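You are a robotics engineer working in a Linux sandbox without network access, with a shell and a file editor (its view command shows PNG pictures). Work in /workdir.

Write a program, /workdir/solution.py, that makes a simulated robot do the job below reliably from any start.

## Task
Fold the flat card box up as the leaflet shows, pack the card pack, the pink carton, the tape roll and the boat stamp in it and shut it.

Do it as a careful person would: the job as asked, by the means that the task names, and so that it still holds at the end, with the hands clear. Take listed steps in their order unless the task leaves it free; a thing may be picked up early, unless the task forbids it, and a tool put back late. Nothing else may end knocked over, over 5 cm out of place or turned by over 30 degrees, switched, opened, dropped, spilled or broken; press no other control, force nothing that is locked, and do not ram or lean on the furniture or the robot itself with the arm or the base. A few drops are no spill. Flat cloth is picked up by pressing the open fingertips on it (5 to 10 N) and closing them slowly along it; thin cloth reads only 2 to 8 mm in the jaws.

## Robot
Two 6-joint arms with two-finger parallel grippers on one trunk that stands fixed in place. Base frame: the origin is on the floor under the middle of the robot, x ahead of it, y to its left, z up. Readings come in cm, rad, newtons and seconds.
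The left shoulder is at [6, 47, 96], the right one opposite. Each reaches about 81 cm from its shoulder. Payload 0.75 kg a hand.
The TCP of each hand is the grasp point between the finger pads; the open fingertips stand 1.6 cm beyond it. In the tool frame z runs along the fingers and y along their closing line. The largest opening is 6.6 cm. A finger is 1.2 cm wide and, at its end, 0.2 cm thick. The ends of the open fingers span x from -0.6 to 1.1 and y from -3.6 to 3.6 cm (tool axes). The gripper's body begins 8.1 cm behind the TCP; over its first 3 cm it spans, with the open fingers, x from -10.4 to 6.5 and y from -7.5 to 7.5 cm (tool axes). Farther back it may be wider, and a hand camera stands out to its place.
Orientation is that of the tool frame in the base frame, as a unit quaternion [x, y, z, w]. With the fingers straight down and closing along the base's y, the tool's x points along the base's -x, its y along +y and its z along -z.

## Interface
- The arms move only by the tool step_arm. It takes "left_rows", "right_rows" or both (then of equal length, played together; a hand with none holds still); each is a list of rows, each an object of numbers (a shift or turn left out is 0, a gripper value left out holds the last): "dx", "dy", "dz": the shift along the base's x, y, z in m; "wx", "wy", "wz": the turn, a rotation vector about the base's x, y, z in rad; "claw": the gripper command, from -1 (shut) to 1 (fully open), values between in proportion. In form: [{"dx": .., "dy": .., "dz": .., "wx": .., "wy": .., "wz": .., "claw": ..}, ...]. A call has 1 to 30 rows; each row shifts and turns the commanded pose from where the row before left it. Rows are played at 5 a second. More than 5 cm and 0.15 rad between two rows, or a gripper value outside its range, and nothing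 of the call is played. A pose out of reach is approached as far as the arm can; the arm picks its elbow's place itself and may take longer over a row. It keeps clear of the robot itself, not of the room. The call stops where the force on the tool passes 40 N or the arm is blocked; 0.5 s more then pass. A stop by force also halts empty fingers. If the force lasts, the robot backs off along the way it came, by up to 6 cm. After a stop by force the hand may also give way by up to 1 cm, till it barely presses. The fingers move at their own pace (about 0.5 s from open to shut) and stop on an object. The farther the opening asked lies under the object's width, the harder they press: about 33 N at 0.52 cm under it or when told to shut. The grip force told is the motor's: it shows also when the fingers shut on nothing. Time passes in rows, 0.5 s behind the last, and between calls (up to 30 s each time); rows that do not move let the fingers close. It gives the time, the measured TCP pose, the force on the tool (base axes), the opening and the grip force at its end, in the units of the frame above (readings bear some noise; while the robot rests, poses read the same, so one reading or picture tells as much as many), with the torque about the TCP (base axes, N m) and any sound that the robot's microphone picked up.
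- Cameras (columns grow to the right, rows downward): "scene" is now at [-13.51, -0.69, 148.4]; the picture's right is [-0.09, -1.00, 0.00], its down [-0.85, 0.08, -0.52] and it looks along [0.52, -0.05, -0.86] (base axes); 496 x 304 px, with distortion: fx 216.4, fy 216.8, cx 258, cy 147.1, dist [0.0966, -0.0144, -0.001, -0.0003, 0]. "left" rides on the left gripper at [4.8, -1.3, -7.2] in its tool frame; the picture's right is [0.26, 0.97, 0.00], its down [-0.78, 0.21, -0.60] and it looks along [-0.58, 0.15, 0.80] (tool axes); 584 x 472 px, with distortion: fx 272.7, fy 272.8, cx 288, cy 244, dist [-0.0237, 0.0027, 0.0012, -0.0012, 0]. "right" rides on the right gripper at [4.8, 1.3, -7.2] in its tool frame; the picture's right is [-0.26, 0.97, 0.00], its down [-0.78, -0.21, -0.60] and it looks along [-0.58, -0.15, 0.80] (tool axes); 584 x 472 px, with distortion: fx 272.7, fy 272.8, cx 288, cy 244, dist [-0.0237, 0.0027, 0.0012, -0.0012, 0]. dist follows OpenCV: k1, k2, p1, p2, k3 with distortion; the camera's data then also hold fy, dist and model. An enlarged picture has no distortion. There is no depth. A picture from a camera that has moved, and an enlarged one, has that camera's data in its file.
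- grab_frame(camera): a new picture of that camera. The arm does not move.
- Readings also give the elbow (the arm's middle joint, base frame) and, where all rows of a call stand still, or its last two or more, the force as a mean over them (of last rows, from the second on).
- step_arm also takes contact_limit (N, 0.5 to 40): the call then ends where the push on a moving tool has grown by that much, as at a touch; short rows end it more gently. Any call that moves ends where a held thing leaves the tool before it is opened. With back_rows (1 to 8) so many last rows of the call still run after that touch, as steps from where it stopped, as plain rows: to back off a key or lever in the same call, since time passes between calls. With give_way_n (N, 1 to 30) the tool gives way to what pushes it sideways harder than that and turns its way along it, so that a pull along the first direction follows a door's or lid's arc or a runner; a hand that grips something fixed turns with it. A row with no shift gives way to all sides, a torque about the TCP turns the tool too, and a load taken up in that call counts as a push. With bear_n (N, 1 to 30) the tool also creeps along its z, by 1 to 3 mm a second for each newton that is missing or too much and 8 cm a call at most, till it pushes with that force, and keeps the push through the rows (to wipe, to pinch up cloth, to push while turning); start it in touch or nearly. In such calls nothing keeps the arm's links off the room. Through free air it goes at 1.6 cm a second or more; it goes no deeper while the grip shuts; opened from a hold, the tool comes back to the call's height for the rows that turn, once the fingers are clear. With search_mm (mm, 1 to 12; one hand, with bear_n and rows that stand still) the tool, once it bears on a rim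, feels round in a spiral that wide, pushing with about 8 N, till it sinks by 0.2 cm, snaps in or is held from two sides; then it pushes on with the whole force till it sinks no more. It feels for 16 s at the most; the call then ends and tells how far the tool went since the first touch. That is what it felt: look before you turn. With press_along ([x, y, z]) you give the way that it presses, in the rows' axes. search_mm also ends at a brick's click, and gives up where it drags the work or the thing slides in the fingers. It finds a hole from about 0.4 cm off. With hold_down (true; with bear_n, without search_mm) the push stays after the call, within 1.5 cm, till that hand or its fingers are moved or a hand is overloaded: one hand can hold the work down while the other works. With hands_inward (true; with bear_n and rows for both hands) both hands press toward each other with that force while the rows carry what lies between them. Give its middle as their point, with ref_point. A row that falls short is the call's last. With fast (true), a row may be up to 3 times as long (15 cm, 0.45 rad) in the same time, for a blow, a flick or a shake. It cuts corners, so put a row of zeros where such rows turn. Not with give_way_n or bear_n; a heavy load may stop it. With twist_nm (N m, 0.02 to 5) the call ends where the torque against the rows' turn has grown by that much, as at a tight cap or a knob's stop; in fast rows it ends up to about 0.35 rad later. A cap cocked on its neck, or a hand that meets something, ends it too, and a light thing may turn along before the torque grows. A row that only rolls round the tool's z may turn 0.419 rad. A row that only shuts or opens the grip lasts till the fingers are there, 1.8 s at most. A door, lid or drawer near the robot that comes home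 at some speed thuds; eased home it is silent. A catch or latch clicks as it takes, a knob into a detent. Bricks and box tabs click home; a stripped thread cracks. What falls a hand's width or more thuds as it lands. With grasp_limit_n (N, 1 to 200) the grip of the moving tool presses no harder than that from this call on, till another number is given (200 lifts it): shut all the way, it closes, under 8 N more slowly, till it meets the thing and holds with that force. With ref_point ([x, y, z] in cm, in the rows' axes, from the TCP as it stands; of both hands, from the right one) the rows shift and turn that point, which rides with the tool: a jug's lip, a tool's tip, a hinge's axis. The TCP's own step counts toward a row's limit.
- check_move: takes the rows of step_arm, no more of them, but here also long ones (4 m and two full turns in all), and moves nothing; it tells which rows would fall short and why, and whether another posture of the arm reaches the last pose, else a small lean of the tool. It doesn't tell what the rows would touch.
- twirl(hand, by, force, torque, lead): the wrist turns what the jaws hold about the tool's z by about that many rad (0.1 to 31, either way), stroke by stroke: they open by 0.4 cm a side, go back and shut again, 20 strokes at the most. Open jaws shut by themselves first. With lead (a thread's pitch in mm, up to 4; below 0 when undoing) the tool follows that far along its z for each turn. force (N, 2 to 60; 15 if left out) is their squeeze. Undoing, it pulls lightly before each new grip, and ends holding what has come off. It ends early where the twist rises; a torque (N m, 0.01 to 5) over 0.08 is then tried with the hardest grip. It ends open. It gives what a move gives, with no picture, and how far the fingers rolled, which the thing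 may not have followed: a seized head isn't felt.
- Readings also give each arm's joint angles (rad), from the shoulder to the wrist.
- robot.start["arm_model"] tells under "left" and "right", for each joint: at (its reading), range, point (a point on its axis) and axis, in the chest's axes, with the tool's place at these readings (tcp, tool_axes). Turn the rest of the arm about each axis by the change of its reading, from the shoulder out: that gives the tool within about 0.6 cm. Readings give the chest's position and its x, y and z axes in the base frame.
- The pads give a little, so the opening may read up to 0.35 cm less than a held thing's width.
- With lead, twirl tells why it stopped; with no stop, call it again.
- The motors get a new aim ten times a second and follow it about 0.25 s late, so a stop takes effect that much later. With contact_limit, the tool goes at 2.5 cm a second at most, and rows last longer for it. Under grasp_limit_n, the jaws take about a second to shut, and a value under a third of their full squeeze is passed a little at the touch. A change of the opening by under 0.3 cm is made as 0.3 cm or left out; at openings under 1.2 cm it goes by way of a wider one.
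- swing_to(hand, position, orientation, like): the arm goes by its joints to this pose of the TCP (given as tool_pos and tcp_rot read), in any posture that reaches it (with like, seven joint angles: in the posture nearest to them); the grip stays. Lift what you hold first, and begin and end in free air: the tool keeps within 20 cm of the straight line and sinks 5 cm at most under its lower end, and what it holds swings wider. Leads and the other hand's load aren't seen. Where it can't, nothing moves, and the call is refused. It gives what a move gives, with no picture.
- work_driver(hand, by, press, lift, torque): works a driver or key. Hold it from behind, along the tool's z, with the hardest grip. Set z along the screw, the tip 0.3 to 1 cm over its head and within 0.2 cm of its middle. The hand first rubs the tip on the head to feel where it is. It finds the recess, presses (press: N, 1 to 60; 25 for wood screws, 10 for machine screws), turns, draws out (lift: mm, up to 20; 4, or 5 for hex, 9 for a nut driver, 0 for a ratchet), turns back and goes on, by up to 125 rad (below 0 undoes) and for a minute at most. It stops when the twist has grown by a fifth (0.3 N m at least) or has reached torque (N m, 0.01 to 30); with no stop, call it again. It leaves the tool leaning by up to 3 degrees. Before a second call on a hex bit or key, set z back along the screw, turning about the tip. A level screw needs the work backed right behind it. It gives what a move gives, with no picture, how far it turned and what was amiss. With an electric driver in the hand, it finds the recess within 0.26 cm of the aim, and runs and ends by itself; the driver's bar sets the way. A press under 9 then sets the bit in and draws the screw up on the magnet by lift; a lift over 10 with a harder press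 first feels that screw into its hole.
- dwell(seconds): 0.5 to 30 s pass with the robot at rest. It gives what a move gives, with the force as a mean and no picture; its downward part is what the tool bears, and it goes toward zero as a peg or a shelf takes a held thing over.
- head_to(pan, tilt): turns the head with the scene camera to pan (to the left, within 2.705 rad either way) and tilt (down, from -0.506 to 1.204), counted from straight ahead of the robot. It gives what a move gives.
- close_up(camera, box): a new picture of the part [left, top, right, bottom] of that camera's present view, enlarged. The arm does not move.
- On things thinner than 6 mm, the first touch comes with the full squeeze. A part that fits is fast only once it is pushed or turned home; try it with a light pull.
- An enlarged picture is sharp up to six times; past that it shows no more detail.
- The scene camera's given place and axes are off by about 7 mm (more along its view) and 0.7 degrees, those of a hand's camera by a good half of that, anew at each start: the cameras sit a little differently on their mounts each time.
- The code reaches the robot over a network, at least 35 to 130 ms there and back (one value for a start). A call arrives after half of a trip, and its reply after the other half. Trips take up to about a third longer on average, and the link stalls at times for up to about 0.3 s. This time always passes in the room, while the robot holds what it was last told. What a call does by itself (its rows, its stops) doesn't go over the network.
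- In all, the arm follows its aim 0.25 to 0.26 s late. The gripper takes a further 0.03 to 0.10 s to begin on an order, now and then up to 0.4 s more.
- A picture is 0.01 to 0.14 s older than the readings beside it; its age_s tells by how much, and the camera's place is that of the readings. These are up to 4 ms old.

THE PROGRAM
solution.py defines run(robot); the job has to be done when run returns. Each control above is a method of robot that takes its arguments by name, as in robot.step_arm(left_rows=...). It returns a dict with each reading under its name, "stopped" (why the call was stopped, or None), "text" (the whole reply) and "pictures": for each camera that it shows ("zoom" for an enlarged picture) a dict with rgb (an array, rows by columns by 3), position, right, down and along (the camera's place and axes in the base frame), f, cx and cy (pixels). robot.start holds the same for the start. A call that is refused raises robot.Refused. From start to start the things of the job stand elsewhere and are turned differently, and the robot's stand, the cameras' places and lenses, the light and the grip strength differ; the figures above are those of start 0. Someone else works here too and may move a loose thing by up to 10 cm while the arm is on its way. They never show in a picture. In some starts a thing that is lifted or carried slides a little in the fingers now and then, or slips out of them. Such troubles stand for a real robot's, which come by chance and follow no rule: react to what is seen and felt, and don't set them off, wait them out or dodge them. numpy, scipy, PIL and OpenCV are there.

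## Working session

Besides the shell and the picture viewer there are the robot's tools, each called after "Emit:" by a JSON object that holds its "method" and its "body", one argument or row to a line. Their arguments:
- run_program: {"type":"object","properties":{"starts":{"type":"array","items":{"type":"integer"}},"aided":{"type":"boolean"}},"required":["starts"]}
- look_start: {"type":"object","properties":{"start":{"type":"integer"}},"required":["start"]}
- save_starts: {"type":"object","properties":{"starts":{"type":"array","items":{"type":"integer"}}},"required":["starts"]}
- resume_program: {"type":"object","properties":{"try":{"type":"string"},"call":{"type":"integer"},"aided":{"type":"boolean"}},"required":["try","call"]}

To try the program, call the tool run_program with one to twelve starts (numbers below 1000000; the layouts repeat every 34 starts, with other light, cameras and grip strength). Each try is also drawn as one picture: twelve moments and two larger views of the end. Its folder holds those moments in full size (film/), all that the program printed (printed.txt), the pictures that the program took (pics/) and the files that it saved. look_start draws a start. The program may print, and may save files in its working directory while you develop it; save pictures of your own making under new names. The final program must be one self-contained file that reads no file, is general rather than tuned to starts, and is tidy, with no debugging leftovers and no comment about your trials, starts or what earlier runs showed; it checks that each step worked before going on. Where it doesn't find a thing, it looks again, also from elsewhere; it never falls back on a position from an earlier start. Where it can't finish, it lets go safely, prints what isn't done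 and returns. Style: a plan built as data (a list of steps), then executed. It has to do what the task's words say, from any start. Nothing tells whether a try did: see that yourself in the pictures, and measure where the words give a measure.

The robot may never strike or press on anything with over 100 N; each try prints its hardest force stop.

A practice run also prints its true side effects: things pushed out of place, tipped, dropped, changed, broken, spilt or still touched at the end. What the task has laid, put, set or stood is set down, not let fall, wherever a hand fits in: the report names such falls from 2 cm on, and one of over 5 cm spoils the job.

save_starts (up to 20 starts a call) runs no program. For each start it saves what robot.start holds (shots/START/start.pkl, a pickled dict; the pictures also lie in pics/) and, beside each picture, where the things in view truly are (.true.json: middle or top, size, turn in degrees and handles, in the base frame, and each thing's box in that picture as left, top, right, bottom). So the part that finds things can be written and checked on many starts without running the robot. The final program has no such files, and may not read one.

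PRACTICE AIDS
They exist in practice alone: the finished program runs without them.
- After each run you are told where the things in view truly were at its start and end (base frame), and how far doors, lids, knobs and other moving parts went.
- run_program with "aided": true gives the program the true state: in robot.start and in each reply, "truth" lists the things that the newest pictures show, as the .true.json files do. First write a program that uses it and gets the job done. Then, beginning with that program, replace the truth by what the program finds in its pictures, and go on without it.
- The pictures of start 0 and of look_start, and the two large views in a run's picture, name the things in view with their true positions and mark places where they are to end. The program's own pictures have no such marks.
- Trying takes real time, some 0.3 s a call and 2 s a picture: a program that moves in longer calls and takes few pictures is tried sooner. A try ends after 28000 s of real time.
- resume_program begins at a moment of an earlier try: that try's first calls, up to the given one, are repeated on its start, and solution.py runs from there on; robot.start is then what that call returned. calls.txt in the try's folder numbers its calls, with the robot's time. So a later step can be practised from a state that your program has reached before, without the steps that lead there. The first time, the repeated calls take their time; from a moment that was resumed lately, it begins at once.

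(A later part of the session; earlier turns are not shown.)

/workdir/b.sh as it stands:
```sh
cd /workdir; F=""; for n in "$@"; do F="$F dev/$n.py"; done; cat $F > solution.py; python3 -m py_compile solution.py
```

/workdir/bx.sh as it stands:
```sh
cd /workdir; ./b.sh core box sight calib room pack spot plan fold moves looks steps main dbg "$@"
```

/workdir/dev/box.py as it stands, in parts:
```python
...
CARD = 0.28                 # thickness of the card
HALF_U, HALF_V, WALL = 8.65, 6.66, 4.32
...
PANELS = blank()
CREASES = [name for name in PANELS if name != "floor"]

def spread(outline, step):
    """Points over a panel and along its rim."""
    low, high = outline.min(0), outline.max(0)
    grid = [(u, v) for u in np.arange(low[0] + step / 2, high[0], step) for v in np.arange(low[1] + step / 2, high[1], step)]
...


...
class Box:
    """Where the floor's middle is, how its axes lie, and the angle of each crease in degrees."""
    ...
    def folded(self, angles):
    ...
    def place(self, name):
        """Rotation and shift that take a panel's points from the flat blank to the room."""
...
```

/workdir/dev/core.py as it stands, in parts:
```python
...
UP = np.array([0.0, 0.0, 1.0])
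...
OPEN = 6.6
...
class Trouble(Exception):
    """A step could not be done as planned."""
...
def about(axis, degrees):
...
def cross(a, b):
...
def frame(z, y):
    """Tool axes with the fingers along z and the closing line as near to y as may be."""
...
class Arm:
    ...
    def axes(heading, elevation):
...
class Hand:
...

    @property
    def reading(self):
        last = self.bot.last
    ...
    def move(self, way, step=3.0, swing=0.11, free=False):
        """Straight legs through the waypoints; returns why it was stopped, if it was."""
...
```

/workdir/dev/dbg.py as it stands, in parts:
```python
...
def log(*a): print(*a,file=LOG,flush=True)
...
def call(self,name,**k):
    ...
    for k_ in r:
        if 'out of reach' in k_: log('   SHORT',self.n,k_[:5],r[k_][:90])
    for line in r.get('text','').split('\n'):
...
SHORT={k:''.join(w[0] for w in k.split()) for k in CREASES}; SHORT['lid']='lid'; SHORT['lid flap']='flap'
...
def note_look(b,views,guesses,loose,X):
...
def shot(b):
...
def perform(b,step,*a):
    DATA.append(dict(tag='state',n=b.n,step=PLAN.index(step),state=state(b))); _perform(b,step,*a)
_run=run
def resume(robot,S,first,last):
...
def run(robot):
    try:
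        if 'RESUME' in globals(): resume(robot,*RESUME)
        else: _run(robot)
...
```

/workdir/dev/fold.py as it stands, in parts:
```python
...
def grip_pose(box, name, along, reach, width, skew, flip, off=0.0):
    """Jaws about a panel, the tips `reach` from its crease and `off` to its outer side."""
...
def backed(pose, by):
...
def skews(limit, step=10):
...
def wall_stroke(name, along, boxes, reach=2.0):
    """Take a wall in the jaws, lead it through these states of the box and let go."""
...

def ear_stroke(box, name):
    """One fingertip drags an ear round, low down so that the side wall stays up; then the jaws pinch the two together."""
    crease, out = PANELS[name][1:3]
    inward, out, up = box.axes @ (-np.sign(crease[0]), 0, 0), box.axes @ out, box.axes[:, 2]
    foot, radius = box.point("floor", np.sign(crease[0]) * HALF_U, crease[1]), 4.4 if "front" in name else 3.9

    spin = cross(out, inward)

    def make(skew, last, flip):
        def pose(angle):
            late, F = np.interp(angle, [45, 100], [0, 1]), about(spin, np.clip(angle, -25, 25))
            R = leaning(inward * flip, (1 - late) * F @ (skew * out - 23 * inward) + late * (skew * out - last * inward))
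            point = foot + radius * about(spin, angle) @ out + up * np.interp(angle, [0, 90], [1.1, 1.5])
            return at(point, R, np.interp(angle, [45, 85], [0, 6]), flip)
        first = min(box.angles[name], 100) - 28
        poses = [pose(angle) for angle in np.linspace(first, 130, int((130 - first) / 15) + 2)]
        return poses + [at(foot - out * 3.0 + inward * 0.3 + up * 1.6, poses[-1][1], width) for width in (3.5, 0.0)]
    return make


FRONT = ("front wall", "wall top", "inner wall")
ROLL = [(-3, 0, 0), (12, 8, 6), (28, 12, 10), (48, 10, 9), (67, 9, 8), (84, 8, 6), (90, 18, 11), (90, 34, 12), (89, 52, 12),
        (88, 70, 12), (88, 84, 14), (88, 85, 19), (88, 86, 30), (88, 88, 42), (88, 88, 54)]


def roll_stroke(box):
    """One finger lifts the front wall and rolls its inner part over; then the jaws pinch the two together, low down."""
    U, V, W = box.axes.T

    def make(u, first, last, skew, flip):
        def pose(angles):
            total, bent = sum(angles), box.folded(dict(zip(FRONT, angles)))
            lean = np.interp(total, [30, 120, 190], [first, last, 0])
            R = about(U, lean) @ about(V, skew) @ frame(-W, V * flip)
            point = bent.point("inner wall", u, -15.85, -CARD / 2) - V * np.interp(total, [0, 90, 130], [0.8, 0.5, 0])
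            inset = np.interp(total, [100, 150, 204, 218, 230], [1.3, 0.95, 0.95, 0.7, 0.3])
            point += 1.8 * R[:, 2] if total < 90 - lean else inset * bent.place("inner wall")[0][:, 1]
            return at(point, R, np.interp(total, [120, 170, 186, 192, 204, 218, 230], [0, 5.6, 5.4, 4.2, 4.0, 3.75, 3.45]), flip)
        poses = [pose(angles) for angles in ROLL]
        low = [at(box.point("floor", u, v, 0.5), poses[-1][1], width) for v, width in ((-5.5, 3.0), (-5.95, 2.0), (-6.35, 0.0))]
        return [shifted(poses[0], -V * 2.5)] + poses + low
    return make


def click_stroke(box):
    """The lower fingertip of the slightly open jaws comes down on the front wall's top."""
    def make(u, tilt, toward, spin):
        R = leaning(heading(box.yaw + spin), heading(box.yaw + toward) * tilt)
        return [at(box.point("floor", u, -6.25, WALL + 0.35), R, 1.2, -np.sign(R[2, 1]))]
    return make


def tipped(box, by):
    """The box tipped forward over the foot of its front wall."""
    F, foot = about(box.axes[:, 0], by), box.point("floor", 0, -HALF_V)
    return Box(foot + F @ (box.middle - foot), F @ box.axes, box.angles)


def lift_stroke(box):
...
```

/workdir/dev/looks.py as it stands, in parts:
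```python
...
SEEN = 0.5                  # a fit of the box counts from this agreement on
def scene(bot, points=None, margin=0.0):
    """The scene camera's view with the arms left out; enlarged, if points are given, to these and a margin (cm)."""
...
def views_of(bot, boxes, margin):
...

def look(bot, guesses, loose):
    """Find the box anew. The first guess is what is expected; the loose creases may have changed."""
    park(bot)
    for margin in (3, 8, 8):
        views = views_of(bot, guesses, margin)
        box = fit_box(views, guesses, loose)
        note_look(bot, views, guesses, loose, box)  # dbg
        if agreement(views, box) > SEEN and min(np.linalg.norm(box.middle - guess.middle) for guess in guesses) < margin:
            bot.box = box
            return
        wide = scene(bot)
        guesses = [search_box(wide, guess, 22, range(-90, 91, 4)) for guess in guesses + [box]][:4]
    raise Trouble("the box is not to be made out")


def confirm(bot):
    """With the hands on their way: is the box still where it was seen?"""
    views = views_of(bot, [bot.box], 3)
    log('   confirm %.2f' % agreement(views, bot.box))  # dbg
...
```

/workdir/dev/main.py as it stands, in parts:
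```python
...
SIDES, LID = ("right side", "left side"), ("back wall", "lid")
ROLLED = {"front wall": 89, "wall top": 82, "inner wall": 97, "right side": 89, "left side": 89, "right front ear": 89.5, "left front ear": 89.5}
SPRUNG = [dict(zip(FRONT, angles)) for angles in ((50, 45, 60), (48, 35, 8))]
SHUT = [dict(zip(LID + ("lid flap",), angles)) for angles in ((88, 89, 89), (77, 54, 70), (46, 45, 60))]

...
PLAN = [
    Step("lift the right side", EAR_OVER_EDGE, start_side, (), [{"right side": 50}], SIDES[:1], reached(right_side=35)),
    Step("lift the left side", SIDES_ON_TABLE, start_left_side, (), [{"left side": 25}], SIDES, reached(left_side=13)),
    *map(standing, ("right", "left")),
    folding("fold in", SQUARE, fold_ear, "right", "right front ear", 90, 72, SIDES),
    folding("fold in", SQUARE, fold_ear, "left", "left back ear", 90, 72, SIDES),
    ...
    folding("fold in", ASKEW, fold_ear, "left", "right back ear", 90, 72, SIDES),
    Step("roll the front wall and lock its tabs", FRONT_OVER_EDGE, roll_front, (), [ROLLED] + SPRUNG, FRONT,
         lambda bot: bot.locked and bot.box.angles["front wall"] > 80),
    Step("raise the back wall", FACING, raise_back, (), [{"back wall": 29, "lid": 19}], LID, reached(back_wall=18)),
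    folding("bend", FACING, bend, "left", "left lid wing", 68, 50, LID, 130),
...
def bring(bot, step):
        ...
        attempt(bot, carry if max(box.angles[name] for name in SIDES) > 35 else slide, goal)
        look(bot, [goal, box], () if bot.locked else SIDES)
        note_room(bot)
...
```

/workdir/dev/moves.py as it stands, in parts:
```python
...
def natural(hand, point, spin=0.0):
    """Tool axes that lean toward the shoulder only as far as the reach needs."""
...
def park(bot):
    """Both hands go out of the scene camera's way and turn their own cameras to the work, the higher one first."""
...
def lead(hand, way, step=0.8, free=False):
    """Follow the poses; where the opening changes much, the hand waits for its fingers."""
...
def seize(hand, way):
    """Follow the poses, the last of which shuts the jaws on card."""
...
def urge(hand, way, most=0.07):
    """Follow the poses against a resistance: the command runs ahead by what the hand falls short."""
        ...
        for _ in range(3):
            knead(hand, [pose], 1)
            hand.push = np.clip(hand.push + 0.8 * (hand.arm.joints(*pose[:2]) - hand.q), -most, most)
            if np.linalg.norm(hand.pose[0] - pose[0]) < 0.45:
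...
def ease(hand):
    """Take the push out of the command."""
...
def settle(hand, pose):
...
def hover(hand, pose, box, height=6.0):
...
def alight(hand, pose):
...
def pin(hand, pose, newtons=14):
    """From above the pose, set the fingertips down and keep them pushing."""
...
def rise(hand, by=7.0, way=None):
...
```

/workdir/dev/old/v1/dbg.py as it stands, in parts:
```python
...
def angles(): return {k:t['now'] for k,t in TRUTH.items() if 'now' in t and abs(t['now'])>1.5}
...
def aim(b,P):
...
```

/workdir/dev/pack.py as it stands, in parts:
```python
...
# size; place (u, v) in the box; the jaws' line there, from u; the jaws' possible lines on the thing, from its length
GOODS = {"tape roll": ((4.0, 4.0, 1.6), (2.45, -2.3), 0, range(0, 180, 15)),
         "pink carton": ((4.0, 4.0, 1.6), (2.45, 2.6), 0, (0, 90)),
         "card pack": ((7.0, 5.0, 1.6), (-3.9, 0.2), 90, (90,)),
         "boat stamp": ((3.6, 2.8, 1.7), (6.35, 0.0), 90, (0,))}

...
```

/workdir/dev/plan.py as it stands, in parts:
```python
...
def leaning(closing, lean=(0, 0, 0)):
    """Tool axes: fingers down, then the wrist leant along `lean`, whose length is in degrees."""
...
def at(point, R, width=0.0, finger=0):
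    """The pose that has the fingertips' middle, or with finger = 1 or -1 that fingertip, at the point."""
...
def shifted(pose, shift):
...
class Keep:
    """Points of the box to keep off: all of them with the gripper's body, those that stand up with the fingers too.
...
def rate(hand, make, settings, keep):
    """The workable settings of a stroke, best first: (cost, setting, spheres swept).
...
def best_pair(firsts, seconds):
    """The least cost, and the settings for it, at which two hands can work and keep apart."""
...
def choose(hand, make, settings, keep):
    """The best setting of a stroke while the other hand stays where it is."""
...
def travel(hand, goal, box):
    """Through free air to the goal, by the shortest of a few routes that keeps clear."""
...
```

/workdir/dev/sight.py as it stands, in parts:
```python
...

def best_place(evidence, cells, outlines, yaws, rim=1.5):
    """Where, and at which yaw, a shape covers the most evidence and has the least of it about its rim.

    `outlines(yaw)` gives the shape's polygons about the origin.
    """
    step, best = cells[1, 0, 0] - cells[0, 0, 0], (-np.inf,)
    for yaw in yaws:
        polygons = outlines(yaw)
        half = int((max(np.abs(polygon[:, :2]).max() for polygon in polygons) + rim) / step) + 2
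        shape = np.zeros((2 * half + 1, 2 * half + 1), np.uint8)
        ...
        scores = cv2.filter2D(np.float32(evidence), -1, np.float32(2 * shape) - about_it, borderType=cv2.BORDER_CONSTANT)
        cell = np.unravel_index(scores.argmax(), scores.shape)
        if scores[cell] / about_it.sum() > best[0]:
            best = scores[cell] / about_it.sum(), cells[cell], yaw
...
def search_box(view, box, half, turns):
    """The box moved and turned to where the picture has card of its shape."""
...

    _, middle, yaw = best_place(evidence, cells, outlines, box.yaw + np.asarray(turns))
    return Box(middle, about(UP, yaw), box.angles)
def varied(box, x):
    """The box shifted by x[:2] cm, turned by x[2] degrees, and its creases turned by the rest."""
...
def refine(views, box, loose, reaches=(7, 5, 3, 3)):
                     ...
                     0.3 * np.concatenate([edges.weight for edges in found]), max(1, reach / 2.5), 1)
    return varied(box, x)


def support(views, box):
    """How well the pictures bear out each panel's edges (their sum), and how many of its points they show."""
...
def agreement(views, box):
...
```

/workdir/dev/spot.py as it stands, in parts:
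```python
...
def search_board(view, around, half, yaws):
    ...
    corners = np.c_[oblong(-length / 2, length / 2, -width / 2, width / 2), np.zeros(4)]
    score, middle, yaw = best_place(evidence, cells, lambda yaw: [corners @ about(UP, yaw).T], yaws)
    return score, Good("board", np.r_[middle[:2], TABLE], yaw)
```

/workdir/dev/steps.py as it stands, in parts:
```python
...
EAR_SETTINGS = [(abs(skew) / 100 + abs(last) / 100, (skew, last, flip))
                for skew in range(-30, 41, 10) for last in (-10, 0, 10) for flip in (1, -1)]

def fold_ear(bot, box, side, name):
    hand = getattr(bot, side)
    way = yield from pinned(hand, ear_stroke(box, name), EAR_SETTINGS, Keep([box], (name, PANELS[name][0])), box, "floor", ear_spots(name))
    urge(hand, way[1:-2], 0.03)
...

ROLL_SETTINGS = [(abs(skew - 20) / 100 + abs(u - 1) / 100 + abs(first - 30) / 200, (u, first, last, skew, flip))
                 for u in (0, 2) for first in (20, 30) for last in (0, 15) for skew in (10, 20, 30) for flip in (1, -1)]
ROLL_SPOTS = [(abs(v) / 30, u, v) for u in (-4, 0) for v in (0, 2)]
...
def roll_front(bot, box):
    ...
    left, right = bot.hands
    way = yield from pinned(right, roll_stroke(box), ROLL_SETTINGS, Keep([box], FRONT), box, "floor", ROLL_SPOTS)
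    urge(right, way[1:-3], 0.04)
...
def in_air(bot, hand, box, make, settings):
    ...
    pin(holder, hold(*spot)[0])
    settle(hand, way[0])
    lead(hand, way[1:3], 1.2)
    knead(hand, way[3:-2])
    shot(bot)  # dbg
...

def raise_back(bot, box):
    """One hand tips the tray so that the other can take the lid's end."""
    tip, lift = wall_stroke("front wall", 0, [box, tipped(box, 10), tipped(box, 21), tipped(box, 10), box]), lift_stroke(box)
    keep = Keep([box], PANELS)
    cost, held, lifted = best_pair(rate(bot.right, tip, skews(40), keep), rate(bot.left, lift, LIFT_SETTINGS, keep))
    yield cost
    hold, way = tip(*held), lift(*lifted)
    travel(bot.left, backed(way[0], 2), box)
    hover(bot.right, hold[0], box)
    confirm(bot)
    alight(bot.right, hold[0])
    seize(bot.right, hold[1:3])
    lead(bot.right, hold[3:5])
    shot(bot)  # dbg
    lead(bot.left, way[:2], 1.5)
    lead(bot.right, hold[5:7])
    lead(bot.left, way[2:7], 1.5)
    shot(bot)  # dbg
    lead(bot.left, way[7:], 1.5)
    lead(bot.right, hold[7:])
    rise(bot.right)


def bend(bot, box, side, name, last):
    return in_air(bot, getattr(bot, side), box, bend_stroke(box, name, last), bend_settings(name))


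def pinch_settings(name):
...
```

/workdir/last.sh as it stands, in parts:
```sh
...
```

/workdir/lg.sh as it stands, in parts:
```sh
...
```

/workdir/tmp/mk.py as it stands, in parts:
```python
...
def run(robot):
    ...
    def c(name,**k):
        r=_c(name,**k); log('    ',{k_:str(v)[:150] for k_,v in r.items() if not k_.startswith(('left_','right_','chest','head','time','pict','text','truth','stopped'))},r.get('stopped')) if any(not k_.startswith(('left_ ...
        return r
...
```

```bash
cd /workdir; python3 - <<'E'
s=open('tmp/mk.py').read()
s=s.replace("if not k_.startswith(('left_',","if 'allow' not in k_ and not k_.startswith(('left_',").replace("if any(not k_","if any('allow' not in k_ and not k_")
s=s.replace("    try:\n","    try:\n      pt=np.array([33,3,74.3]); sp=at(pt,natural(b.right,pt,120)); hover(b.right,sp,None); pin(b.right,sp)\n")
open('tmp/mk.py','w').write(s)
E
python3 tmp/mk.py; ./bx.sh e
```

```text
(no output)
```

Emit:
{"method": "run_program", "body": {
  "starts": [3],
  "aided": true
}}

```text
start 3: the program ran to its end; ended at 0 s after 0 calls; force stops 0; side effects: none; picture: runs/070_start3/film.png
truly, at the start (base frame, cm): flat card box middle [37.2, 11.5, 74.1], turned -45.0 degrees; card pack middle [58.1, -3.0, 75.7], turned -45.0 degrees; flat card box inside top [37.3, 11.6, 74.3], turned -45.0 degrees; pink carton middle [64.0, -9.8, 75.7], turned -56.0 degrees; tape roll middle [50.6, -8.8, 75.7], turned 131.0 degrees; boat stamp middle [56.2, -15.3, 75.7], turned -39.0 degrees; flat card box front wall middle [31.0, 5.2, 74.1], turned to -0.0 degrees (shut 90.0, open 0.0); flat card box wall top middle [29.2, 3.5, 74.1], turned to -0.0 degrees (shut 90.0, open 0.0); flat card box left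 side middle [29.6, 19.1, 74.1], turned to 0.0 degrees (shut 90.0, open 0.0); flat card box left front ear middle [23.2, 12.7, 74.1], turned to -0.0 degrees (shut 90.0, open 0.0); flat card box inner wall middle [27.5, 1.7, 74.1], turned to 0.0 degrees (shut 90.0, open 0.0); flat card box back wall middle [43.5, 17.7, 74.1], turned to -0.0 degrees (shut 90.0, open 0.0); flat card box right side middle [44.9, 3.8, 74.1], turned to 0.0 degrees (shut 90.0, open 0.0); flat card box right front ear middle [38.5, -2.6, 74.1], turned to -0.0 degrees (shut 90.0, open 0.0); flat card box left back ear middle [35.8, 25.3, 74.1], turned to 0.0 degrees (shut 90.0, open 0.0); flat card box right back ear middle [51.0, 10.0, 74.1], turned to 0.0 degrees (shut 90.0, open 0.0)
truly, at the end (base frame, cm): flat card box middle [37.2, 11.5, 74.1], turned -45.0 degrees; card pack middle [58.1, -3.0, 75.7], turned -45.0 degrees; flat card box inside top [37.3, 11.6, 74.3], turned -45.0 degrees; pink carton middle [64.0, -9.8, 75.7], turned -56.0 degrees; tape roll middle [50.6, -8.8, 75.7], turned 131.0 degrees; boat stamp middle [56.2, -15.3, 75.7], turned -39.0 degrees; flat card box front wall middle [31.0, 5.2, 74.1], turned to -0.0 degrees (shut 90.0, open 0.0); flat card box wall top middle [29.2, 3.5, 74.1], turned to -0.0 degrees (shut 90.0, open 0.0); flat card box left side middle [29.6, 19.1, 74.1], turned to 0.0 degrees (shut 90.0, open 0.0); flat card box left front ear middle [23.2, 12.7, 74.1], turned to -0.0 degrees (shut 90.0, open 0.0); flat card box inner wall middle [27.5, 1.7, 74.1], turned to 0.0 degrees (shut 90.0, open 0.0); flat card box back wall middle [43.5, 17.7, 74.1], turned to -0.0 degrees (shut 90.0, open 0.0); flat card box right side middle [44.9, 3.8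, 74.1], turned to 0.0 degrees (shut 90.0, open 0.0); flat card box right front ear middle [38.5, -2.6, 74.1], turned to -0.0 degrees (shut 90.0, open 0.0); flat card box left back ear middle [35.8, 25.3, 74.1], turned to 0.0 degrees (shut 90.0, open 0.0); flat card box right back ear middle [51.0, 10.0, 74.1], turned to 0.0 degrees (shut 90.0, open 0.0)
truly, parts that move: flat card box front wall turns from 90 (shut) to 0 (open) degrees: -0 at the start, -0 to -0 on the way, -0 at the end; flat card box wall top turns from 90 (shut) to 0 (open) degrees: -0 at the start, -0 to -0 on the way, -0 at the end; flat card box left side turns from 90 (shut) to 0 (open) degrees: 0 at the start, 0 to 0 on the way, 0 at the end; flat card box left front ear turns from 90 (shut) to 0 (open) degrees: -0 at the start, -0 to -0 on the way, -0 at the end; flat card box inner wall turns from 90 (shut) to 0 (open) degrees: 0 at the start, 0 to 0 on the way, 0 at the end; flat card box back wall turns from 90 (shut) to 0 (open) degrees: -0 at the start, -0 to -0 on the way, -0 at the end; flat card box right side turns from 90 (shut) to 0 (open) degrees: 0 at the start, 0 to 0 on the way, 0 at the end; flat card box right front ear turns from 90 (shut) to 0 (open) degrees: -0 at the start, -0 to -0 on the way, -0 at the end
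```

```bash
cd /workdir; ./lg.sh
```

```text
Traceback (most recent call last):
  File "solution.py", line 2203, in run
    pt=np.array([33,3,74.3]); sp=at(pt,natural(b.right,pt,120)); hover(b.right,sp,None); pin(b.right,sp)
                                                                 ~~~~~^^^^^^^^^^^^^^^^^
  File "solution.py", line 1438, in hover
    travel(hand, shifted(pose, UP * height), box)
    ~~~~~~^^^^^^^^^^^^^^^^^^^^^^^^^^^^^^^^^^^^^^^
  File "solution.py", line 1092, in travel
    raise Trouble(f"the {hand.side} hand finds no free way")
<run_path>.Trouble: the right hand finds no free way
```

```bash
cd /workdir; sed -i 's/      pt=np.array/      park(b); pt=np.array/' tmp/mk.py; python3 tmp/mk.py; ./bx.sh e
```

```text
(no output)
```

Emit:
{"method": "run_program", "body": {
  "starts": [3],
  "aided": true
}}

```text
start 3: the program ran to its end; ended at 79 s after 36 calls; force stops 0; side effects: order box front is still touched; picture: runs/071_start3/film.png
truly, at the start (base frame, cm): flat card box middle [37.2, 11.5, 74.1], turned -45.0 degrees; card pack middle [58.1, -3.0, 75.7], turned -45.0 degrees; flat card box inside top [37.3, 11.6, 74.3], turned -45.0 degrees; pink carton middle [64.0, -9.8, 75.7], turned -56.0 degrees; tape roll middle [50.6, -8.8, 75.7], turned 131.0 degrees; boat stamp middle [56.2, -15.3, 75.7], turned -39.0 degrees; flat card box front wall middle [31.0, 5.2, 74.1], turned to -0.0 degrees (shut 90.0, open 0.0); flat card box wall top middle [29.2, 3.5, 74.1], turned to -0.0 degrees (shut 90.0, open 0.0); flat card box left side middle [29.6, 19.1, 74.1], turned to 0.0 degrees (shut 90.0, open 0.0); flat card box left front ear middle [23.2, 12.7, 74.1], turned to -0.0 degrees (shut 90.0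, open 0.0); flat card box inner wall middle [27.5, 1.7, 74.1], turned to 0.0 degrees (shut 90.0, open 0.0); flat card box back wall middle [43.5, 17.7, 74.1], turned to -0.0 degrees (shut 90.0, open 0.0); flat card box right side middle [44.9, 3.8, 74.1], turned to 0.0 degrees (shut 90.0, open 0.0); flat card box right front ear middle [38.5, -2.6, 74.1], turned to -0.0 degrees (shut 90.0, open 0.0); flat card box left back ear middle [35.8, 25.3, 74.1], turned to 0.0 degrees (shut 90.0, open 0.0); flat card box right back ear middle [51.0, 10.0, 74.1], turned to 0.0 degrees (shut 90.0, open 0.0)
truly, at the end (base frame, cm): flat card box middle [37.2, 11.5, 74.2], turned -45.0 degrees; card pack middle [58.1, -3.0, 75.7], turned -45.0 degrees; flat card box inside top [37.3, 11.6, 74.3], turned -45.0 degrees; pink carton middle [64.0, -9.8, 75.7], turned -56.0 degrees; tape roll middle [50.6, -8.8, 75.7], turned 131.0 degrees; boat stamp middle [56.2, -15.3, 75.7], turned -39.0 degrees; flat card box front wall middle [31.0, 5.2, 74.1], turned to -0.1 degrees (shut 90.0, open 0.0); flat card box wall top middle [29.2, 3.5, 74.1], turned to 0.4 degrees (shut 90.0, open 0.0); flat card box inner wall middle [27.5, 1.7, 74.2], turned to 0.0 degrees (shut 90.0, open 0.0); flat card box right front ear middle [38.5, -2.5, 74.1], turned to 0.0 degrees (shut 90.0, open 0.0); flat card box right side middle [44.9, 3.8, 74.2], turned to 0.0 degrees (shut 90.0, open 0.0); flat card box back wall middle [43.5, 17.7, 74.2], turned to -0.0 degrees (shut 90.0, open 0.0); flat card box left front ear middle [23.2, 12.7, 74.1], turned to 0.0 degrees (shut 90.0, open 0.0); flat card box lid middle [49.3, 23.6, 74.2], turned to 0.0 degrees (shut 90.0, open 0.0); flat card box left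 back ear middle [35.8, 25.3, 74.2], turned to -0.0 degrees (shut 90.0, open 0.0); flat card box left side middle [29.6, 19.1, 74.2], turned to 0.0 degrees (shut 90.0, open 0.0)
truly, parts that move: flat card box front wall turns from 90 (shut) to 0 (open) degrees: -0 at the start, -0.1 to -0 on the way, -0.1 at the end; flat card box wall top turns from 90 (shut) to 0 (open) degrees: -0 at the start, -0 to 0.4 on the way, 0.4 at the end; flat card box left side turns from 90 (shut) to 0 (open) degrees: 0 at the start, 0 to 0 on the way, 0 at the end; flat card box left front ear turns from 90 (shut) to 0 (open) degrees: -0 at the start, -0 to -0 on the way, 0 at the end; flat card box inner wall turns from 90 (shut) to 0 (open) degrees: 0 at the start, 0 to 0 on the way, 0 at the end; flat card box back wall turns from 90 (shut) to 0 (open) degrees: -0 at the start, -0 to -0 on the way, -0 at the end; flat card box right side turns from 90 (shut) to 0 (open) degrees: 0 at the start, 0 to 0 on the way, 0 at the end; flat card box right front ear turns from 90 (shut) to 0 (open) degrees: -0 at the start, -0 to -0 on the way, 0 at the end
```

```bash
cd /workdir; ./lg.sh
```

```text
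[-15.  52. 126. -98.  57.  88.] [ 0.   0.5  0.3  0.  -0.2 -0. ] [ 0.  -0.1 -0.1] None
[-21.  61. 127. -95.  44.  61.] [ 0.3  0.1 -0.   1.4  0.1 -1. ] [ 0.1 -0.2  0.1] None
[-27.  67. 124. -79.  34.  22.] [ 0.1 -0.1 -0.3  2.2  0.1 -2.2] [ 0.1 -0.2  0.1] None
[-33.  68. 117. -52.  32. -25.] [ 0.1 -0.2 -0.9  2.8  1.3 -2.7] [-0.  -0.1 -0. ] None
[-36.  66. 109. -31.  39. -64.] [ 0.4 -0.3 -1.   0.7  1.8 -0.5] [-0.1 -0.1 -0.1] None
[-38.  62. 100. -22.  51. -90.] [ 0.4 -0.5 -1.2  0.3  2.1 -0. ] [-0.2 -0.1 -0.2] None
[ -39.   56.   90.  -19.   62. -110.] [ 0.5 -0.3 -0.7 -0.3  1.6  0.1] [-0.1 -0.2 -0.2] None
[ -38.   51.   81.  -20.   72. -128.] [ 0.5 -0.  -0.3 -0.2  1.1  0.4] [-0.1 -0.3 -0.2] None
[ -39.   56.   90.  -19.   62. -110.] [ 0.6 -0.1 -0.5 -0.3  1.4  0.6] [-0.1 -0.2 -0.2] None
time_s: 57.3
left_tool_pos: [34.02, 17.2, 85.72]
left_tcp_ro
[-13.  28.  72. -69.  85.  -7.] [-0.  -0.1  0.3  0.2 -0.3 -0.2] [ 0.1 -0.1  0.3] None
[-13.  28.  71. -66.  85.  -2.] [-0.   0.1  0.8  0.1 -0.3  0.4] [ 0.3 -0.1  0.3] None
[-14.  29.  71. -63.  85.   7.] [-0.1 -0.1  0.5 -0.  -0.4  0.1] [0.2 0.  0.3] None
[-14.  30.  71. -60.  85.  16.] [-0.1  0.1  0.5  0.2 -0.5  0.1] [0.2 0.  0.2] None
[-15.  31.  71. -56.  84.  26.] [-0.1  0.1  0.5  0.2 -0.6 -0.1] [0.1 0.  0.2] None
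[-15.  31.  71. -54.  83.  30.] [-0.   0.   0.7 -0.  -0.7  0.1] [ 0.2 -0.1  0.3] None
time_s: 76.8
left_tool_pos: [44.02, 20.16, 81.83]
left_tcp_r
```

```bash
cd /workdir; python3 tmp/q.py 067_start5 462 468;  python3 tmp/q.py 067_start5 372 377; python3 - <<'E'
import pickle,numpy as np
np.set_printoptions(precision=1,suppress=True,linewidth=200)
from scipy.spatial.transform import Rotation as Ro
for r,a,z in (('067_start3',741,756),('067_start5',462,468)):
  for d in pickle.load(open('/workdir/runs/%s/data.pkl'%r,'rb')):
    if d['tag']=='move' and a<=d['n']<=z:
        for s,h in d['hands'].items(): print(d['n'],s,h['pose'][0]-h['aim'][0],np.degrees(Ro.from_matrix(h['pose'][1]@h['aim'][1].T).as_rotvec()),h['grip'],h['force'])
E
sed -n 742,756p runs/067_start3/calls.txt | tr '\n' ' '
```

```text
462 l [ -31   55  106  -54   21 -112] aim-q [-0.   0.2 -0.2  1.4 -0.3 -1.5] gap 50.4 deck 14.2
463 l [ -31   56  105  -53   21 -114] aim-q [-0.1  0.   0.7 -0.5 -0.3  0.6] gap 50.3 deck 14.8
464 l [ -31   56  106  -54   20 -112] aim-q [ 0.  -0.1 -0.1  1.3  0.4 -1.4] gap 50.4 deck 14.5
465 l [ -31   56  106  -53   21 -114] aim-q [ 0.  -0.1 -0.1 -0.1  0.1  0.1] gap 50.4 deck 14.4
466 l [ -33   48  101  -62   19 -106] aim-q [ 0.1  0.6  0.6  1.5 -0.9 -1.6] gap 49.1 deck 15.1
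467 l [ -42   16   31  -24   74 -111] aim-q [ 2.2  3.   0.3 -9.   2.8 10.6] gap 33.6 deck 20.5
468 l [ -40   18   31  -23   77 -111] aim-q [ 0.7  0.6  0.2 -9.4 -0.3 10.7] gap 34.8 deck 21.7
372 l [-56  63 104  -1  39  90] aim-q [-0.1  0.3  0.3 -0.2 -0.3  0.1] gap 39.4 deck 8.3
373 l [-56  60 105  -1  35  90] aim-q [ 0.   0.  -0.1 -0.4  0.1  0.3] gap 39.5 deck 7.0
374 l [-56  54 104  -1  29  90] aim-q [-0.1  0.4  0.3  0.1  0.2 -0.2] gap 39.4 deck 3.5
375 l [-64  33  64   9  65 -18] aim-q [-1.   5.8  0.1 -0.1  3.  -0.3] gap 27.1 deck 6.8
376 l [-65  37  62   9  71 -18] aim-q [-0.1  1.3  1.6  0.5 -3.1 -0.6] gap 25.6 deck 8.8
377 l [-65  41  55   7  84 -15] aim-q [ 0.   1.   1.4  0.8 -3.2 -0.9] gap 24.9 deck 11.7
741 left [-0.  -0.   0.1] [-0.1 -0.2  0.1] 0.1 [ 3.9 -0.4 -6.1]
742 left [ 0.2 -0.4 -0.1] [-0.9 -0.4 -0.9] 33.0 [-3.   1.3  2.5]
743 left [ 0.7 -0.5  0. ] [ 3.  -5.6 -1.4] 32.5 [-2.8 -0.2 -7.8]
744 left [ 2.3 -0.5 -0.1] [ 7.3 -9.7 -0.2] 33.1 [-1.7 -6.6 -9.9]
745 left [ 3.5 -0.4  0.4] [ 10.9 -14.1  -1.3] 33.0 [ -8.4  -4.  -10.5]
746 left [4.3 0.1 0. ] [ 15.2 -15.5  -3. ] 32.8 [-12.8   0.   -9.1]
747 left [5.  0.3 0. ] [ 18.5 -15.1  -4.9] 32.9 [-13.8   1.6 -10.7]
748 left [ 5.2  0.5 -0.2] [ 20.8 -13.8  -8.8] 32.9 [-15.1   2.3  -8.8]
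749 left [ 5.2  0.9 -0.6] [ 21.9 -10.2 -11.8] 32.8 [-17.7   4.8  -6.7]
750 left [ 5.4  0.7 -0.8] [ 21.3 -13.   -5.4] 32.6 [  4.4 -16.  -13.3]
751 left [ 5.3  0.4 -0.3] [ 18.6 -15.3  -3.3] 33.4 [  4.8 -16.  -12.3]
752 left [ 4.8  0.5 -0.1] [ 15.1 -15.4  -1.4] 32.9 [  5.9 -13.6 -14.7]
753 left [6.5 2.3 1.1] [ 16.3 -16.3   4.7] 0.1 [ 1.  -0.6 -6. ]
754 left [7.8 2.1 3.1] [ 15.1 -19.6   4.9] 0.1 [ 2.7 -1.  -5.4]
755 right [-0.3 -0.7 -0.9] [-3.4  1.3 -0.4] 23.2 [ 5.2 10.1 -4.1]
756 left [ 4.7 -3.2  2.2] [-10.5  16.4  28.2] 0.1 [ 6.7 -1.4 -1.5]
462 left [-0.3 -0.  -0.2] [-0.3  0.4 -0.3] 0.1 [-2.9  2.   3.3]
463 left [ 0.4 -0.2  0.3] [-0.3 -0.3  0.1] 0.0 [ 1.  -0.1 -4.7]
464 left [ 0.1 -0.1  0.1] [-0.3 -0.6 -0. ] 0.0 [ 7.  -3.3 -4. ]
465 left [-0.   0.1  0. ] [ 0.1 -0.   0.1] 0.1 [ 1.6 -1.5 -3. ]
466 left [-0.1 -0.5 -0.1] [-0.7  0.4 -0.7] 33.5 [-3.2  3.2  2.5]
467 left [ 0.   0.7 -4.3] [ 9.8 -1.8  6.3] 0.0 [ 13.4 -12.   -4.5]
468 left [ 0.9  2.  -2. ] [10.3 -1.5  6.7] 0.0 [ 5.6 -3.9 -4.5]
742 1455.5 s step_arm 743 1457.5 s step_arm 744 1459.4 s step_arm 745 1461.2 s step_arm 746 1463.0 s step_arm 747 1464.9 s step_arm 748 1466.8 s step_arm 749 1468.6 s step_arm 750 1470.5 s step_arm 751 1472.4 s step_arm 752 1474.3 s step_arm 753 1476.8 s step_arm 754 1479.2 s step_arm 755 1480.9 s step_arm 756 1487.5 s step_arm 
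```

```bash
cd /workdir; cat runs/068_start1/log.txt | cut -c1-420 | head -20; grep -l "out of reach\|fell short\|falls short" runs/*/log.txt runs/*/printed.txt 2>/dev/null; python3 - <<'E'
import pickle,numpy as np
np.set_printoptions(precision=1,suppress=True,linewidth=200)
from scipy.spatial.transform import Rotation as Ro
for r in ('067_start3','067_start5','067_start8','067_start1'):
  out=[]
  for d in pickle.load(open('/workdir/runs/%s/data.pkl'%r,'rb')):
    if d['tag']=='move':
        for s,h in d['hands'].items():
            e=np.degrees(Ro.from_matrix(h['pose'][1]@h['aim'][1].T).magnitude())
            if h['grip']>20 and h['w']>0.1: out.append('%d%s:%.0f/%.1f'%(d['n'],s[0],e,np.linalg.norm(h['pose'][0]-h['aim'][0])))
  print(r,' '.join(out[:60]))
E
```

```text
[29.82 12.   79.88]
{'stopped': None, 'time_s': 76.4, 'left_tool_pos': [19.65, 12.16, 79.14], 'left_tcp_rot': [-0.001, 1.0, 0.005, -0.002], 'left_force': [2.5, -6.9, -3.8], 'left_moment': [0.16, 0.13, 0.02], 'left_gripper_width': 0.0, 'left_finger_force': 18.2, 'left_joint angles': [1.197, 0.407, 0.0, 1.991, 0.0, 0.754, 1.199], 'left_elbow': [12.28, 30.8, 121.2], 'left hand out of reach, approached as far as the arm can': "row 11 (row 1
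time_s: 76.4
left_tool_pos: [19.65, 12.16, 79.14]
left_tcp_rot: [-0.001, 1.0, 0.005, -0.002]
left_force: [2.5, -6.9, -3.8]
left_moment: [0.16, 0.13, 0.02]
left_gripper_width: 0.0
left_finger_force: 18.2
left_joint angles: [1.197, 0.407, 0.0, 1.991, 0.0, 0.754, 1.199]
left_elbow: [12.28, 30.8, 121.2]
left hand out of reach, approached as far as the arm can: row 11 (row 11: the arm would meet the robot's body; short by 0.9 cm and 0.0 rad)
right_tool_pos: [27.98, -33.0, 96.31]
right_tcp_rot: [-0.609, 0.731, 0.187, 0.245]
right_force: [0.5, -0.5, -0.4]
right_moment: [0.0, -0.01, -0.01]
right_gripper_width: 6.59
right_finger_force: 0.2
right_joint angles: [0.131, -0.44, 0.0, 2.466, 0.712, 1.002, -1.62]
right_elbow: [-1.31, -48.0, 125.71]
runs/068_start1/log.txt
runs/020_start1/printed.txt
runs/020_start4/printed.txt
067_start3 89r:40/5.9 105r:1/0.5 124r:1/0.4 125r:3/0.6 144r:1/0.6 201r:1/0.6 296l:0/0.0 325r:1/0.1 362l:3/1.0 378l:0/0.2 414r:1/0.2 448l:1/0.3 466l:0/0.1 512r:3/0.4 588r:4/0.9 674r:5/1.5 712r:0/0.1 713r:1/0.5 715r:1/0.6 716l:11/3.8 742l:1/0.4 743l:6/0.9 744l:12/2.3 745l:18/3.5 746l:22/4.3 747l:24/5.0 748l:26/5.2 749l:27/5.3 750l:26/5.5 751l:24/5.3 752l:22/4.8 772l:1/0.5 798l:2/0.7 799l:5/0.8 800l:6/1.4 801l:8/1.9 802l:10/2.6 803l:12/3.5 804l:13/4.1 805l:14/4.9 806l:13/4.6 807l:12/4.1 808l:10/3.5 828l:1/0.5 901l:10/1.2 938l:7/1.5 939l:7/1.5 974l:7/1.6 975l:7/1.5 998l:1/0.1 999l:3/1.5 1000l:7/3.4 1001l:10/4.7 1002l:12/6.1 1003l:12/6.9 1004l:12/7.3 1005l:12/7.5 1006l:12/7.5 1007l:12/7.1 1008l:12/6.1
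067_start5 84r:40/5.9 100r:0/0.3 121r:1/0.2 122r:1/0.3 141r:1/0.5 246r:0/0.1 282l:2/0.6 322l:4/1.6 356l:2/0.6 374l:0/0.2 410r:3/0.6 446l:1/0.1 466l:1/0.5 483r:1/0.7 557r:0/0.6 672l:1/0.6 692l:4/1.4 839l:2/0.3 840l:12/5.8 855r:3/2.6
067_start8 95r:39/5.7 113r:0/0.6 131r:1/0.1 132r:1/0.6 147r:0/0.4 247r:0/0.1 284l:3/1.1 303l:0/0.0 338r:2/0.8 375l:1/0.4 391l:0/0.2 411r:0/0.3 521r:0/0.2 550r:0/0.1 570r:1/0.5 571r:3/0.6 573r:1/0.4 574l:11/2.4 592r:0/0.1 593r:3/0.6 595r:0/0.2 616r:0/0.4 617r:2/0.7 619r:1/0.4 640r:0/0.2 641r:3/0.6 643r:1/0.2
067_start1 88r:40/5.8 104r:0/0.5 123r:0/0.1 124r:1/0.4 141r:1/0.4 248r:0/0.1 306l:4/1.0 323l:0/0.3 324l:71/10.1
```

```bash
cd /workdir; cat > tmp/e1.py <<'E'
exec(open('/workdir/tmp/ed.py').read())
sub('core.py','''    @property
    def reading(self):''','''    def resume(self):
        """Take the measured pose for the commanded one, so that the next move makes up for what is missing."""
        self.aim, self.lost = (*self.pose, self.aim[2]), True
        self.command = self.motors.pose(self.q + self.sag + self.band * self.play + self.push)

    @property
    def reading(self):''')
fn('moves.py','knead','''
def nudge(hand, pose, rows=1):
    """Go to a pose while the jaws work on card, which may slip in them or keep the arm from going all the way."""
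    for _ in range(3):
        stopped = hand.move([pose] * (3 if abs(pose[2] - hand.aim[2]) > 1.4 else rows), 0.9, 0.08)
        if not stopped:
            break
        if "held thing" not in stopped and "out of reach" not in stopped:
            raise Trouble(f"the {hand.side} hand was stopped")


def knead(hand, way, rows=2):
    """Follow the poses one by one, each from where the hand has truly got to."""
    for pose in way:
        nudge(hand, pose, rows)
        hand.resume()
''')
sub('moves.py','            knead(hand, [pose], 1)\n','            nudge(hand, pose)\n')
fn('fold.py','ear_stroke','''
def ear_stroke(box, name):
    """One fingertip drags an ear round, low down so that the side wall stays up; then the jaws pinch the two together."""
    crease, out = PANELS[name][1:3]
    inward, out, up = box.axes @ (-np.sign(crease[0]), 0, 0), box.axes @ out, box.axes[:, 2]
    foot, radius = box.point("floor", np.sign(crease[0]) * HALF_U, crease[1]), 4.1 if "front" in name else 3.4
    spin = cross(out, inward)

    def make(skew, last, flip):
        def pose(angle):
            late, F = np.interp(angle, [52, 100], [0, 1]), about(spin, np.clip(angle, -25, 25))
            R = leaning(inward * flip, (1 - late) * F @ (skew * out - 31 * inward) + late * (skew * out - last * inward))
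            point = foot + radius * about(spin, angle) @ out + up * np.interp(angle, [0, 90], [1.1, 1.5])
            return at(point, R, np.interp(angle, [45, 85], [0, 6]), flip)
        first = min(box.angles[name], 100) - 30
        poses = [pose(angle) for angle in np.linspace(first, 130, int((130 - first) / 15) + 2)]
        return poses + [at(foot - out * 3.0 + inward * 0.3 + up * 1.6, poses[-1][1], width) for width in (3.5, 0.0)]
    return make
''')
sub('steps.py','for skew in range(-30, 41, 10) for last in (-10, 0, 10)','for skew in range(-10, 41, 10) for last in (-10, 0, 10)')
sub('fold.py','''ROLL = [(-3, 0, 0), (12, 8, 6), (28, 12, 10), (48, 10, 9), (67, 9, 8), (84, 8, 6), (90, 18, 11), (90, 34, 12), (89, 52, 12),
        (88, 70, 12), (88, 84, 14), (88, 85, 19), (88, 86, 30), (88, 88, 42), (88, 88, 54)]''',
'''# The wall's top is buckled before the wall stands up, or the wall would push the ears in under the inner wall.
ROLL = np.array([(12, 8, 6), (16, 26, 9), (20, 46, 12), (32, 56, 13), (50, 58, 13), (66, 60, 13), (79, 64, 13), (84, 74, 13),
                 (87, 84, 14), (88, 85, 19), (88, 86, 30), (88, 88, 42), (88, 88, 54)])''')
fn('fold.py','roll_stroke','''
def roll_stroke(box):
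    """One finger lifts the front wall and rolls its inner part over; then the jaws pinch the two together, low down."""
    U, V, W = box.axes.T
    now, foot = np.array([box.angles[name] for name in FRONT]), box.point("floor", 0, -HALF_V)

    def make(u, first, last, skew, flip):
        def pose(angles):
            total, bent = sum(angles), box.folded(dict(zip(FRONT, angles)))
            lean = np.interp(total, [26, 70, 120, 190], [first, 15, last, 0])
            R = about(U, lean) @ about(V, skew) @ frame(-W, V * flip)
            inset = np.interp(total, [192, 204, 218, 230], [1.3, 1.1, 0.7, 0.3])
            point = bent.point("inner wall", u, -15.85, -CARD / 2)
            if total < 110 - lean:      # the card's edge lies on the finger's slanting back
                point += 1.3 * R[:, 2] - 0.45 * flip * R[:, 1]
            else:
                point += inset * bent.place("inner wall")[0][:, 1]
            return at(point, R, np.interp(total, [120, 170, 186, 192, 204, 218, 230], [0, 5.6, 5.2, 4.0, 3.9, 3.75, 3.45]), flip)

        def swung(angle, wider=0.0):
            """The jaws span a wall that is rolled already, and turn with it."""
            (p, R, width), F = pose((88, *now[1:])), about(U, 88 - angle)
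            return foot + F @ (p - foot - V * wider / 2), F @ R, min(OPEN, width + wider)

        if now[1] + now[2] > 90:
            poses = [backed(swung(now[0], 2), 4), swung(now[0], 2)] + [swung(angle) for angle in np.linspace(now[0], 88, 4)]
            poses += [pose(angles) for angles in ROLL[-3:] if sum(angles[1:]) > min(140, now[1] + now[2])]
        else:
            poses = [pose(now)] + [pose(np.maximum(angles, now * (1, 1, 0))) for angles in ROLL if sum(angles) > sum(now) + 8]
            poses.insert(0, shifted(poses[0], -V * 2.5))
        return poses + [at(box.point("floor", u, v, 0.5), poses[-1][1], width) for v, width in ((-5.5, 3.0), (-5.95, 2.0), (-6.35, 0.0))]
    return make
''')
sub('steps.py','''abs(first - 30) / 200, (u, first, last, skew, flip))
                 for u in (0, 2) for first in (20, 30)''','''abs(first - 40) / 100, (u, first, last, skew, flip))
                 for u in (0, 2) for first in (30, 40)''')
fn('steps.py','roll_front','''
def pinch_wall(hand, way):
    """With the inner finger low down, shut the jaws on both plies of the front wall."""
    for _ in range(2):
        ease(hand)
        urge(hand, way[:1], 0.02)
        ease(hand)
        knead(hand, way[1:])
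        if 0.55 < hand.opening < 1.15:
            return
    raise Trouble("the inner wall doesn't go down")


def roll_front(bot, box):
    """The right hand rolls the wall and pinches its tabs over their slots; the left one presses them home."""
    left, right = bot.hands
    way = yield from pinned(right, roll_stroke(box), ROLL_SETTINGS, Keep([box], FRONT), box, "floor", ROLL_SPOTS)
    urge(right, way[1:-3], 0.04)
    pinch_wall(right, way[-3:])
    V, clicks = box.axes[:, 1], bot.clicks
    for newtons in (12, 20):
        rise(left, 6, UP)
        rolled = Box(box.middle + V * ((right.pose[0] - box.middle) @ V + 6.38), box.axes, dict(box.angles, **dict.fromkeys(FRONT, 90)))
        press = click_stroke(rolled)
        spot, = press(*choose(left, press, CLICK_SETTINGS, Keep([rolled], PANELS)))
        hover(left, spot, rolled, 3)
        pin(left, spot, newtons)
        p, R = right.pose
        knead(right, [(p, R, 2.5)])
        if bot.clicks >= clicks + 2:
            break
        knead(right, [(p, R, 0.0)])
    else:
        raise Trouble("the tabs didn't click")
    bot.locked = True
    lead(right, [(p + UP * 0.5, R, 2.5), (p + UP * 5, R, 2.5)], 1.5)
    rise(right, 3)
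    rise(left)
''')
fn('fold.py','lift_stroke','''
def lift_stroke(box, first):
    """Take the raised lid's end in the jaws and stand the back wall up by it, pulling so that the lid stays straight."""
    def make(along, skew, flip):
        def pose(angle, width, pull=0.0):
            return grip_pose(box.folded({"back wall": angle, "lid": 0}), "lid", along, 10.3 + pull, width, skew, flip)
        return [backed(pose(first, OPEN), 9), pose(first, OPEN), pose(first + 4, 0)] + \\
               [pose(angle, 0, 0.7) for angle in (first + 10, 75, 88, 99)] + [pose(angle, 0, 0.3) for angle in (80, 65, 50)] + \\
               [pose(50, 3), backed(pose(50, 3), 7)]
    return make
''')
fn('steps.py','raise_back','''
def raise_back(bot, box):
    """One hand tips the tray so that the other can take the lid's end."""
    slope = box.angles["back wall"] + 0.72 * box.angles["lid"]
    tilt = max(0, 38 - slope) * 0.55
    tip = wall_stroke("front wall", 0, [tipped(box, tilt * share) for share in (0, 0.5, 1, 0.5, 0)])
    lift, keep = lift_stroke(box, np.clip(slope, 38, 60)), Keep([box], PANELS)
    cost, held, lifted = best_pair(rate(bot.right, tip, skews(40), keep), rate(bot.left, lift, LIFT_SETTINGS, keep))
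    yield cost
    hold, way = tip(*held), lift(*lifted)
    travel(bot.left, backed(way[0], 2), box)
    hover(bot.right, hold[0], box)
    confirm(bot)
    settle(bot.left, way[0])
    alight(bot.right, hold[0])
    seize(bot.right, hold[1:3])
    urge(bot.right, hold[3:5], 0.04)
    shot(bot)  # dbg
    lead(bot.left, way[:2], 1.5)
    ease(bot.right)
    lead(bot.right, hold[5:7])
    seize(bot.left, way[2:3])
    knead(bot.left, way[3:-2], 1)
    lead(bot.left, way[-2:], 1.5)
    lead(bot.right, hold[7:])
    rise(bot.right)
''')
sub('steps.py','''    settle(hand, way[0])
    lead(hand, way[1:3], 1.2)
    knead(hand, way[3:-2])''','''    settle(hand, way[0])
    knead(hand, way[1:-2])''')
sub('sight.py','''    return varied(box, x)


def support''','''    return varied(box, x * np.r_[1, 1, 1, [name in loose for name in CREASES]])


def support''')
sub('sight.py','''def best_place(evidence, cells, outlines, yaws, rim=1.5):
    """Where, and at which yaw, a shape covers the most evidence and has the least of it about its rim.
''','''def best_place(evidence, cells, outlines, yaws, within, rim=1.5):
    """Where (within so many cm of the cells' middle) and at which yaw a shape covers the most evidence and has the least about its rim.
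''')
sub('sight.py','''(-np.inf,)
    for yaw in yaws:
        polygons''','''(-np.inf,)
    outside = np.linalg.norm(cells - cells.mean((0, 1)), axis=2) > within
    for yaw in yaws:
        polygons''')
sub('sight.py','''        cell = np.unravel_index(scores.argmax(), scores.shape)
        if scores''','''        cell = np.unravel_index(np.where(outside, -np.inf, scores).argmax(), scores.shape)
        if scores''')
sub('sight.py','box.yaw + np.asarray(turns))','box.yaw + np.asarray(turns), half)')
sub('spot.py','about(UP, yaw).T], yaws)','about(UP, yaw).T], yaws, half)')
fn('looks.py','look','''
def look(bot, guesses, loose):
    """Find the box anew. The first guess is what is expected; the loose creases may have changed."""
    if bot.locked:
        guesses, loose = [guess.folded(ROLLED) for guess in guesses], [name for name in loose if name not in ROLLED]
    park(bot)
    starts = guesses
    for margin in (3, 8, 12):
        views = views_of(bot, starts, margin)
        box = fit_box(views, starts, loose)
        note_look(bot, views, starts, loose, box)  # dbg
        if agreement(views, box) > SEEN and min(np.linalg.norm(box.middle - start.middle) for start in starts) < margin:
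            bot.box = box
            return
        wide = scene(bot)
        starts = [search_box(wide, guess, 18, range(-90, 91, 4)) for guess in guesses + [guesses[0].folded(box.angles)]]
    raise Trouble("the box is not to be made out")
''')
s=open('/workdir/dev/main.py').read(); line=[l for l in s.split('\n') if l.startswith('ROLLED =')][0]
sub('main.py',line+'\n','')
sub('box.py','\n\ndef spread(','''# the angles that the locked front wall keeps
ROLLED = {"front wall": 89, "wall top": 84, "inner wall": 96, "right side": 89, "left side": 89, "right front ear": 89.5, "left front ear": 89.5}


def spread(''')
sub('main.py','''[ROLLED] + SPRUNG, FRONT,
         lambda bot: bot.locked and bot.box.angles["front wall"] > 80),''','''SPRUNG, FRONT + SIDES, lambda bot: bot.locked),''')
sub('main.py','((50, 45, 60), (48, 35, 8))','((50, 45, 60), (50, 35, 5), (10, 25, 0))')
sub('main.py','(77, 54, 70), (46, 45, 60))','(77, 54, 70), (46, 45, 60), (46, 20, 55))')
sub('main.py','() if bot.locked else SIDES)','SIDES)')
sub('pack.py','(2.45, -2.3)','(2.15, -2.3)'); sub('pack.py','(2.45, 2.6)','(2.15, 2.6)'); sub('pack.py','(6.35, 0.0)','(6.0, 0.0)')
sub('dbg.py',"if 'RESUME' in globals(): resume","if 'RESUME' in globals() and robot.start['time_s']>1: resume")
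sub('dbg.py',"        if 'out of reach' in k_: log('   SHORT',self.n,k_[:5],r[k_][:90])","        if 'allow' not in k_ and 'heard' not in k_ and not k_.startswith(('left_','right_','chest','head','time','pict','text','truth','stopped')) and name=='step_arm': log('   KEY',self.n,k_[:40],str(r[k_])[:110])")
sub('dbg.py',"    DATA.append(dict(tag='state'","    if 'LAST' in globals() and not 'N' in vars(b) and PLAN.index(step)>LAST or b.last['time_s']>3300: raise Trouble('dev stop')\n    DATA.append(dict(tag='state'")
sub('dbg.py',"b.n=N0","b.n=b.N=N0")
E
python3 tmp/e1.py; ./bx.sh; cat tmp/t4.py; sed -n 1,12p dev/box.py >/dev/null; grep -n -B3 -A3 "^ROLLED" dev/box.py
```

```text
exec(open('/workdir/tmp/p2.py').read())
b=st(sys.argv[1],0); b.box=b.box.folded({'back wall':3})
for step in PLAN:
    if step.station:
        t=time.time(); box,c=best_stand(b,step); n=station(b,step.station); b.box=box; effort(b,step,box)
        print('%-38s %.1fs'%(step.what,time.time()-t),box.middle[:2],round(box.yaw),'(nominal)' if np.allclose(n.middle,box.middle) and abs(n.yaw-box.yaw)<1 else 'MOVED','%.1f'%leeway(b,box),'%.2f'%c,*CHOSE)
    b.box=b.box.folded(step.shapes[0])
46-PANELS = blank()
47-CREASES = [name for name in PANELS if name != "floor"]
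48-# the angles that the locked front wall keeps
49:ROLLED = {"front wall": 89, "wall top": 84, "inner wall": 96, "right side": 89, "left side": 89, "right front ear": 89.5, "left front ear": 89.5}
50-
51-
52-def spread(outline, step):
```

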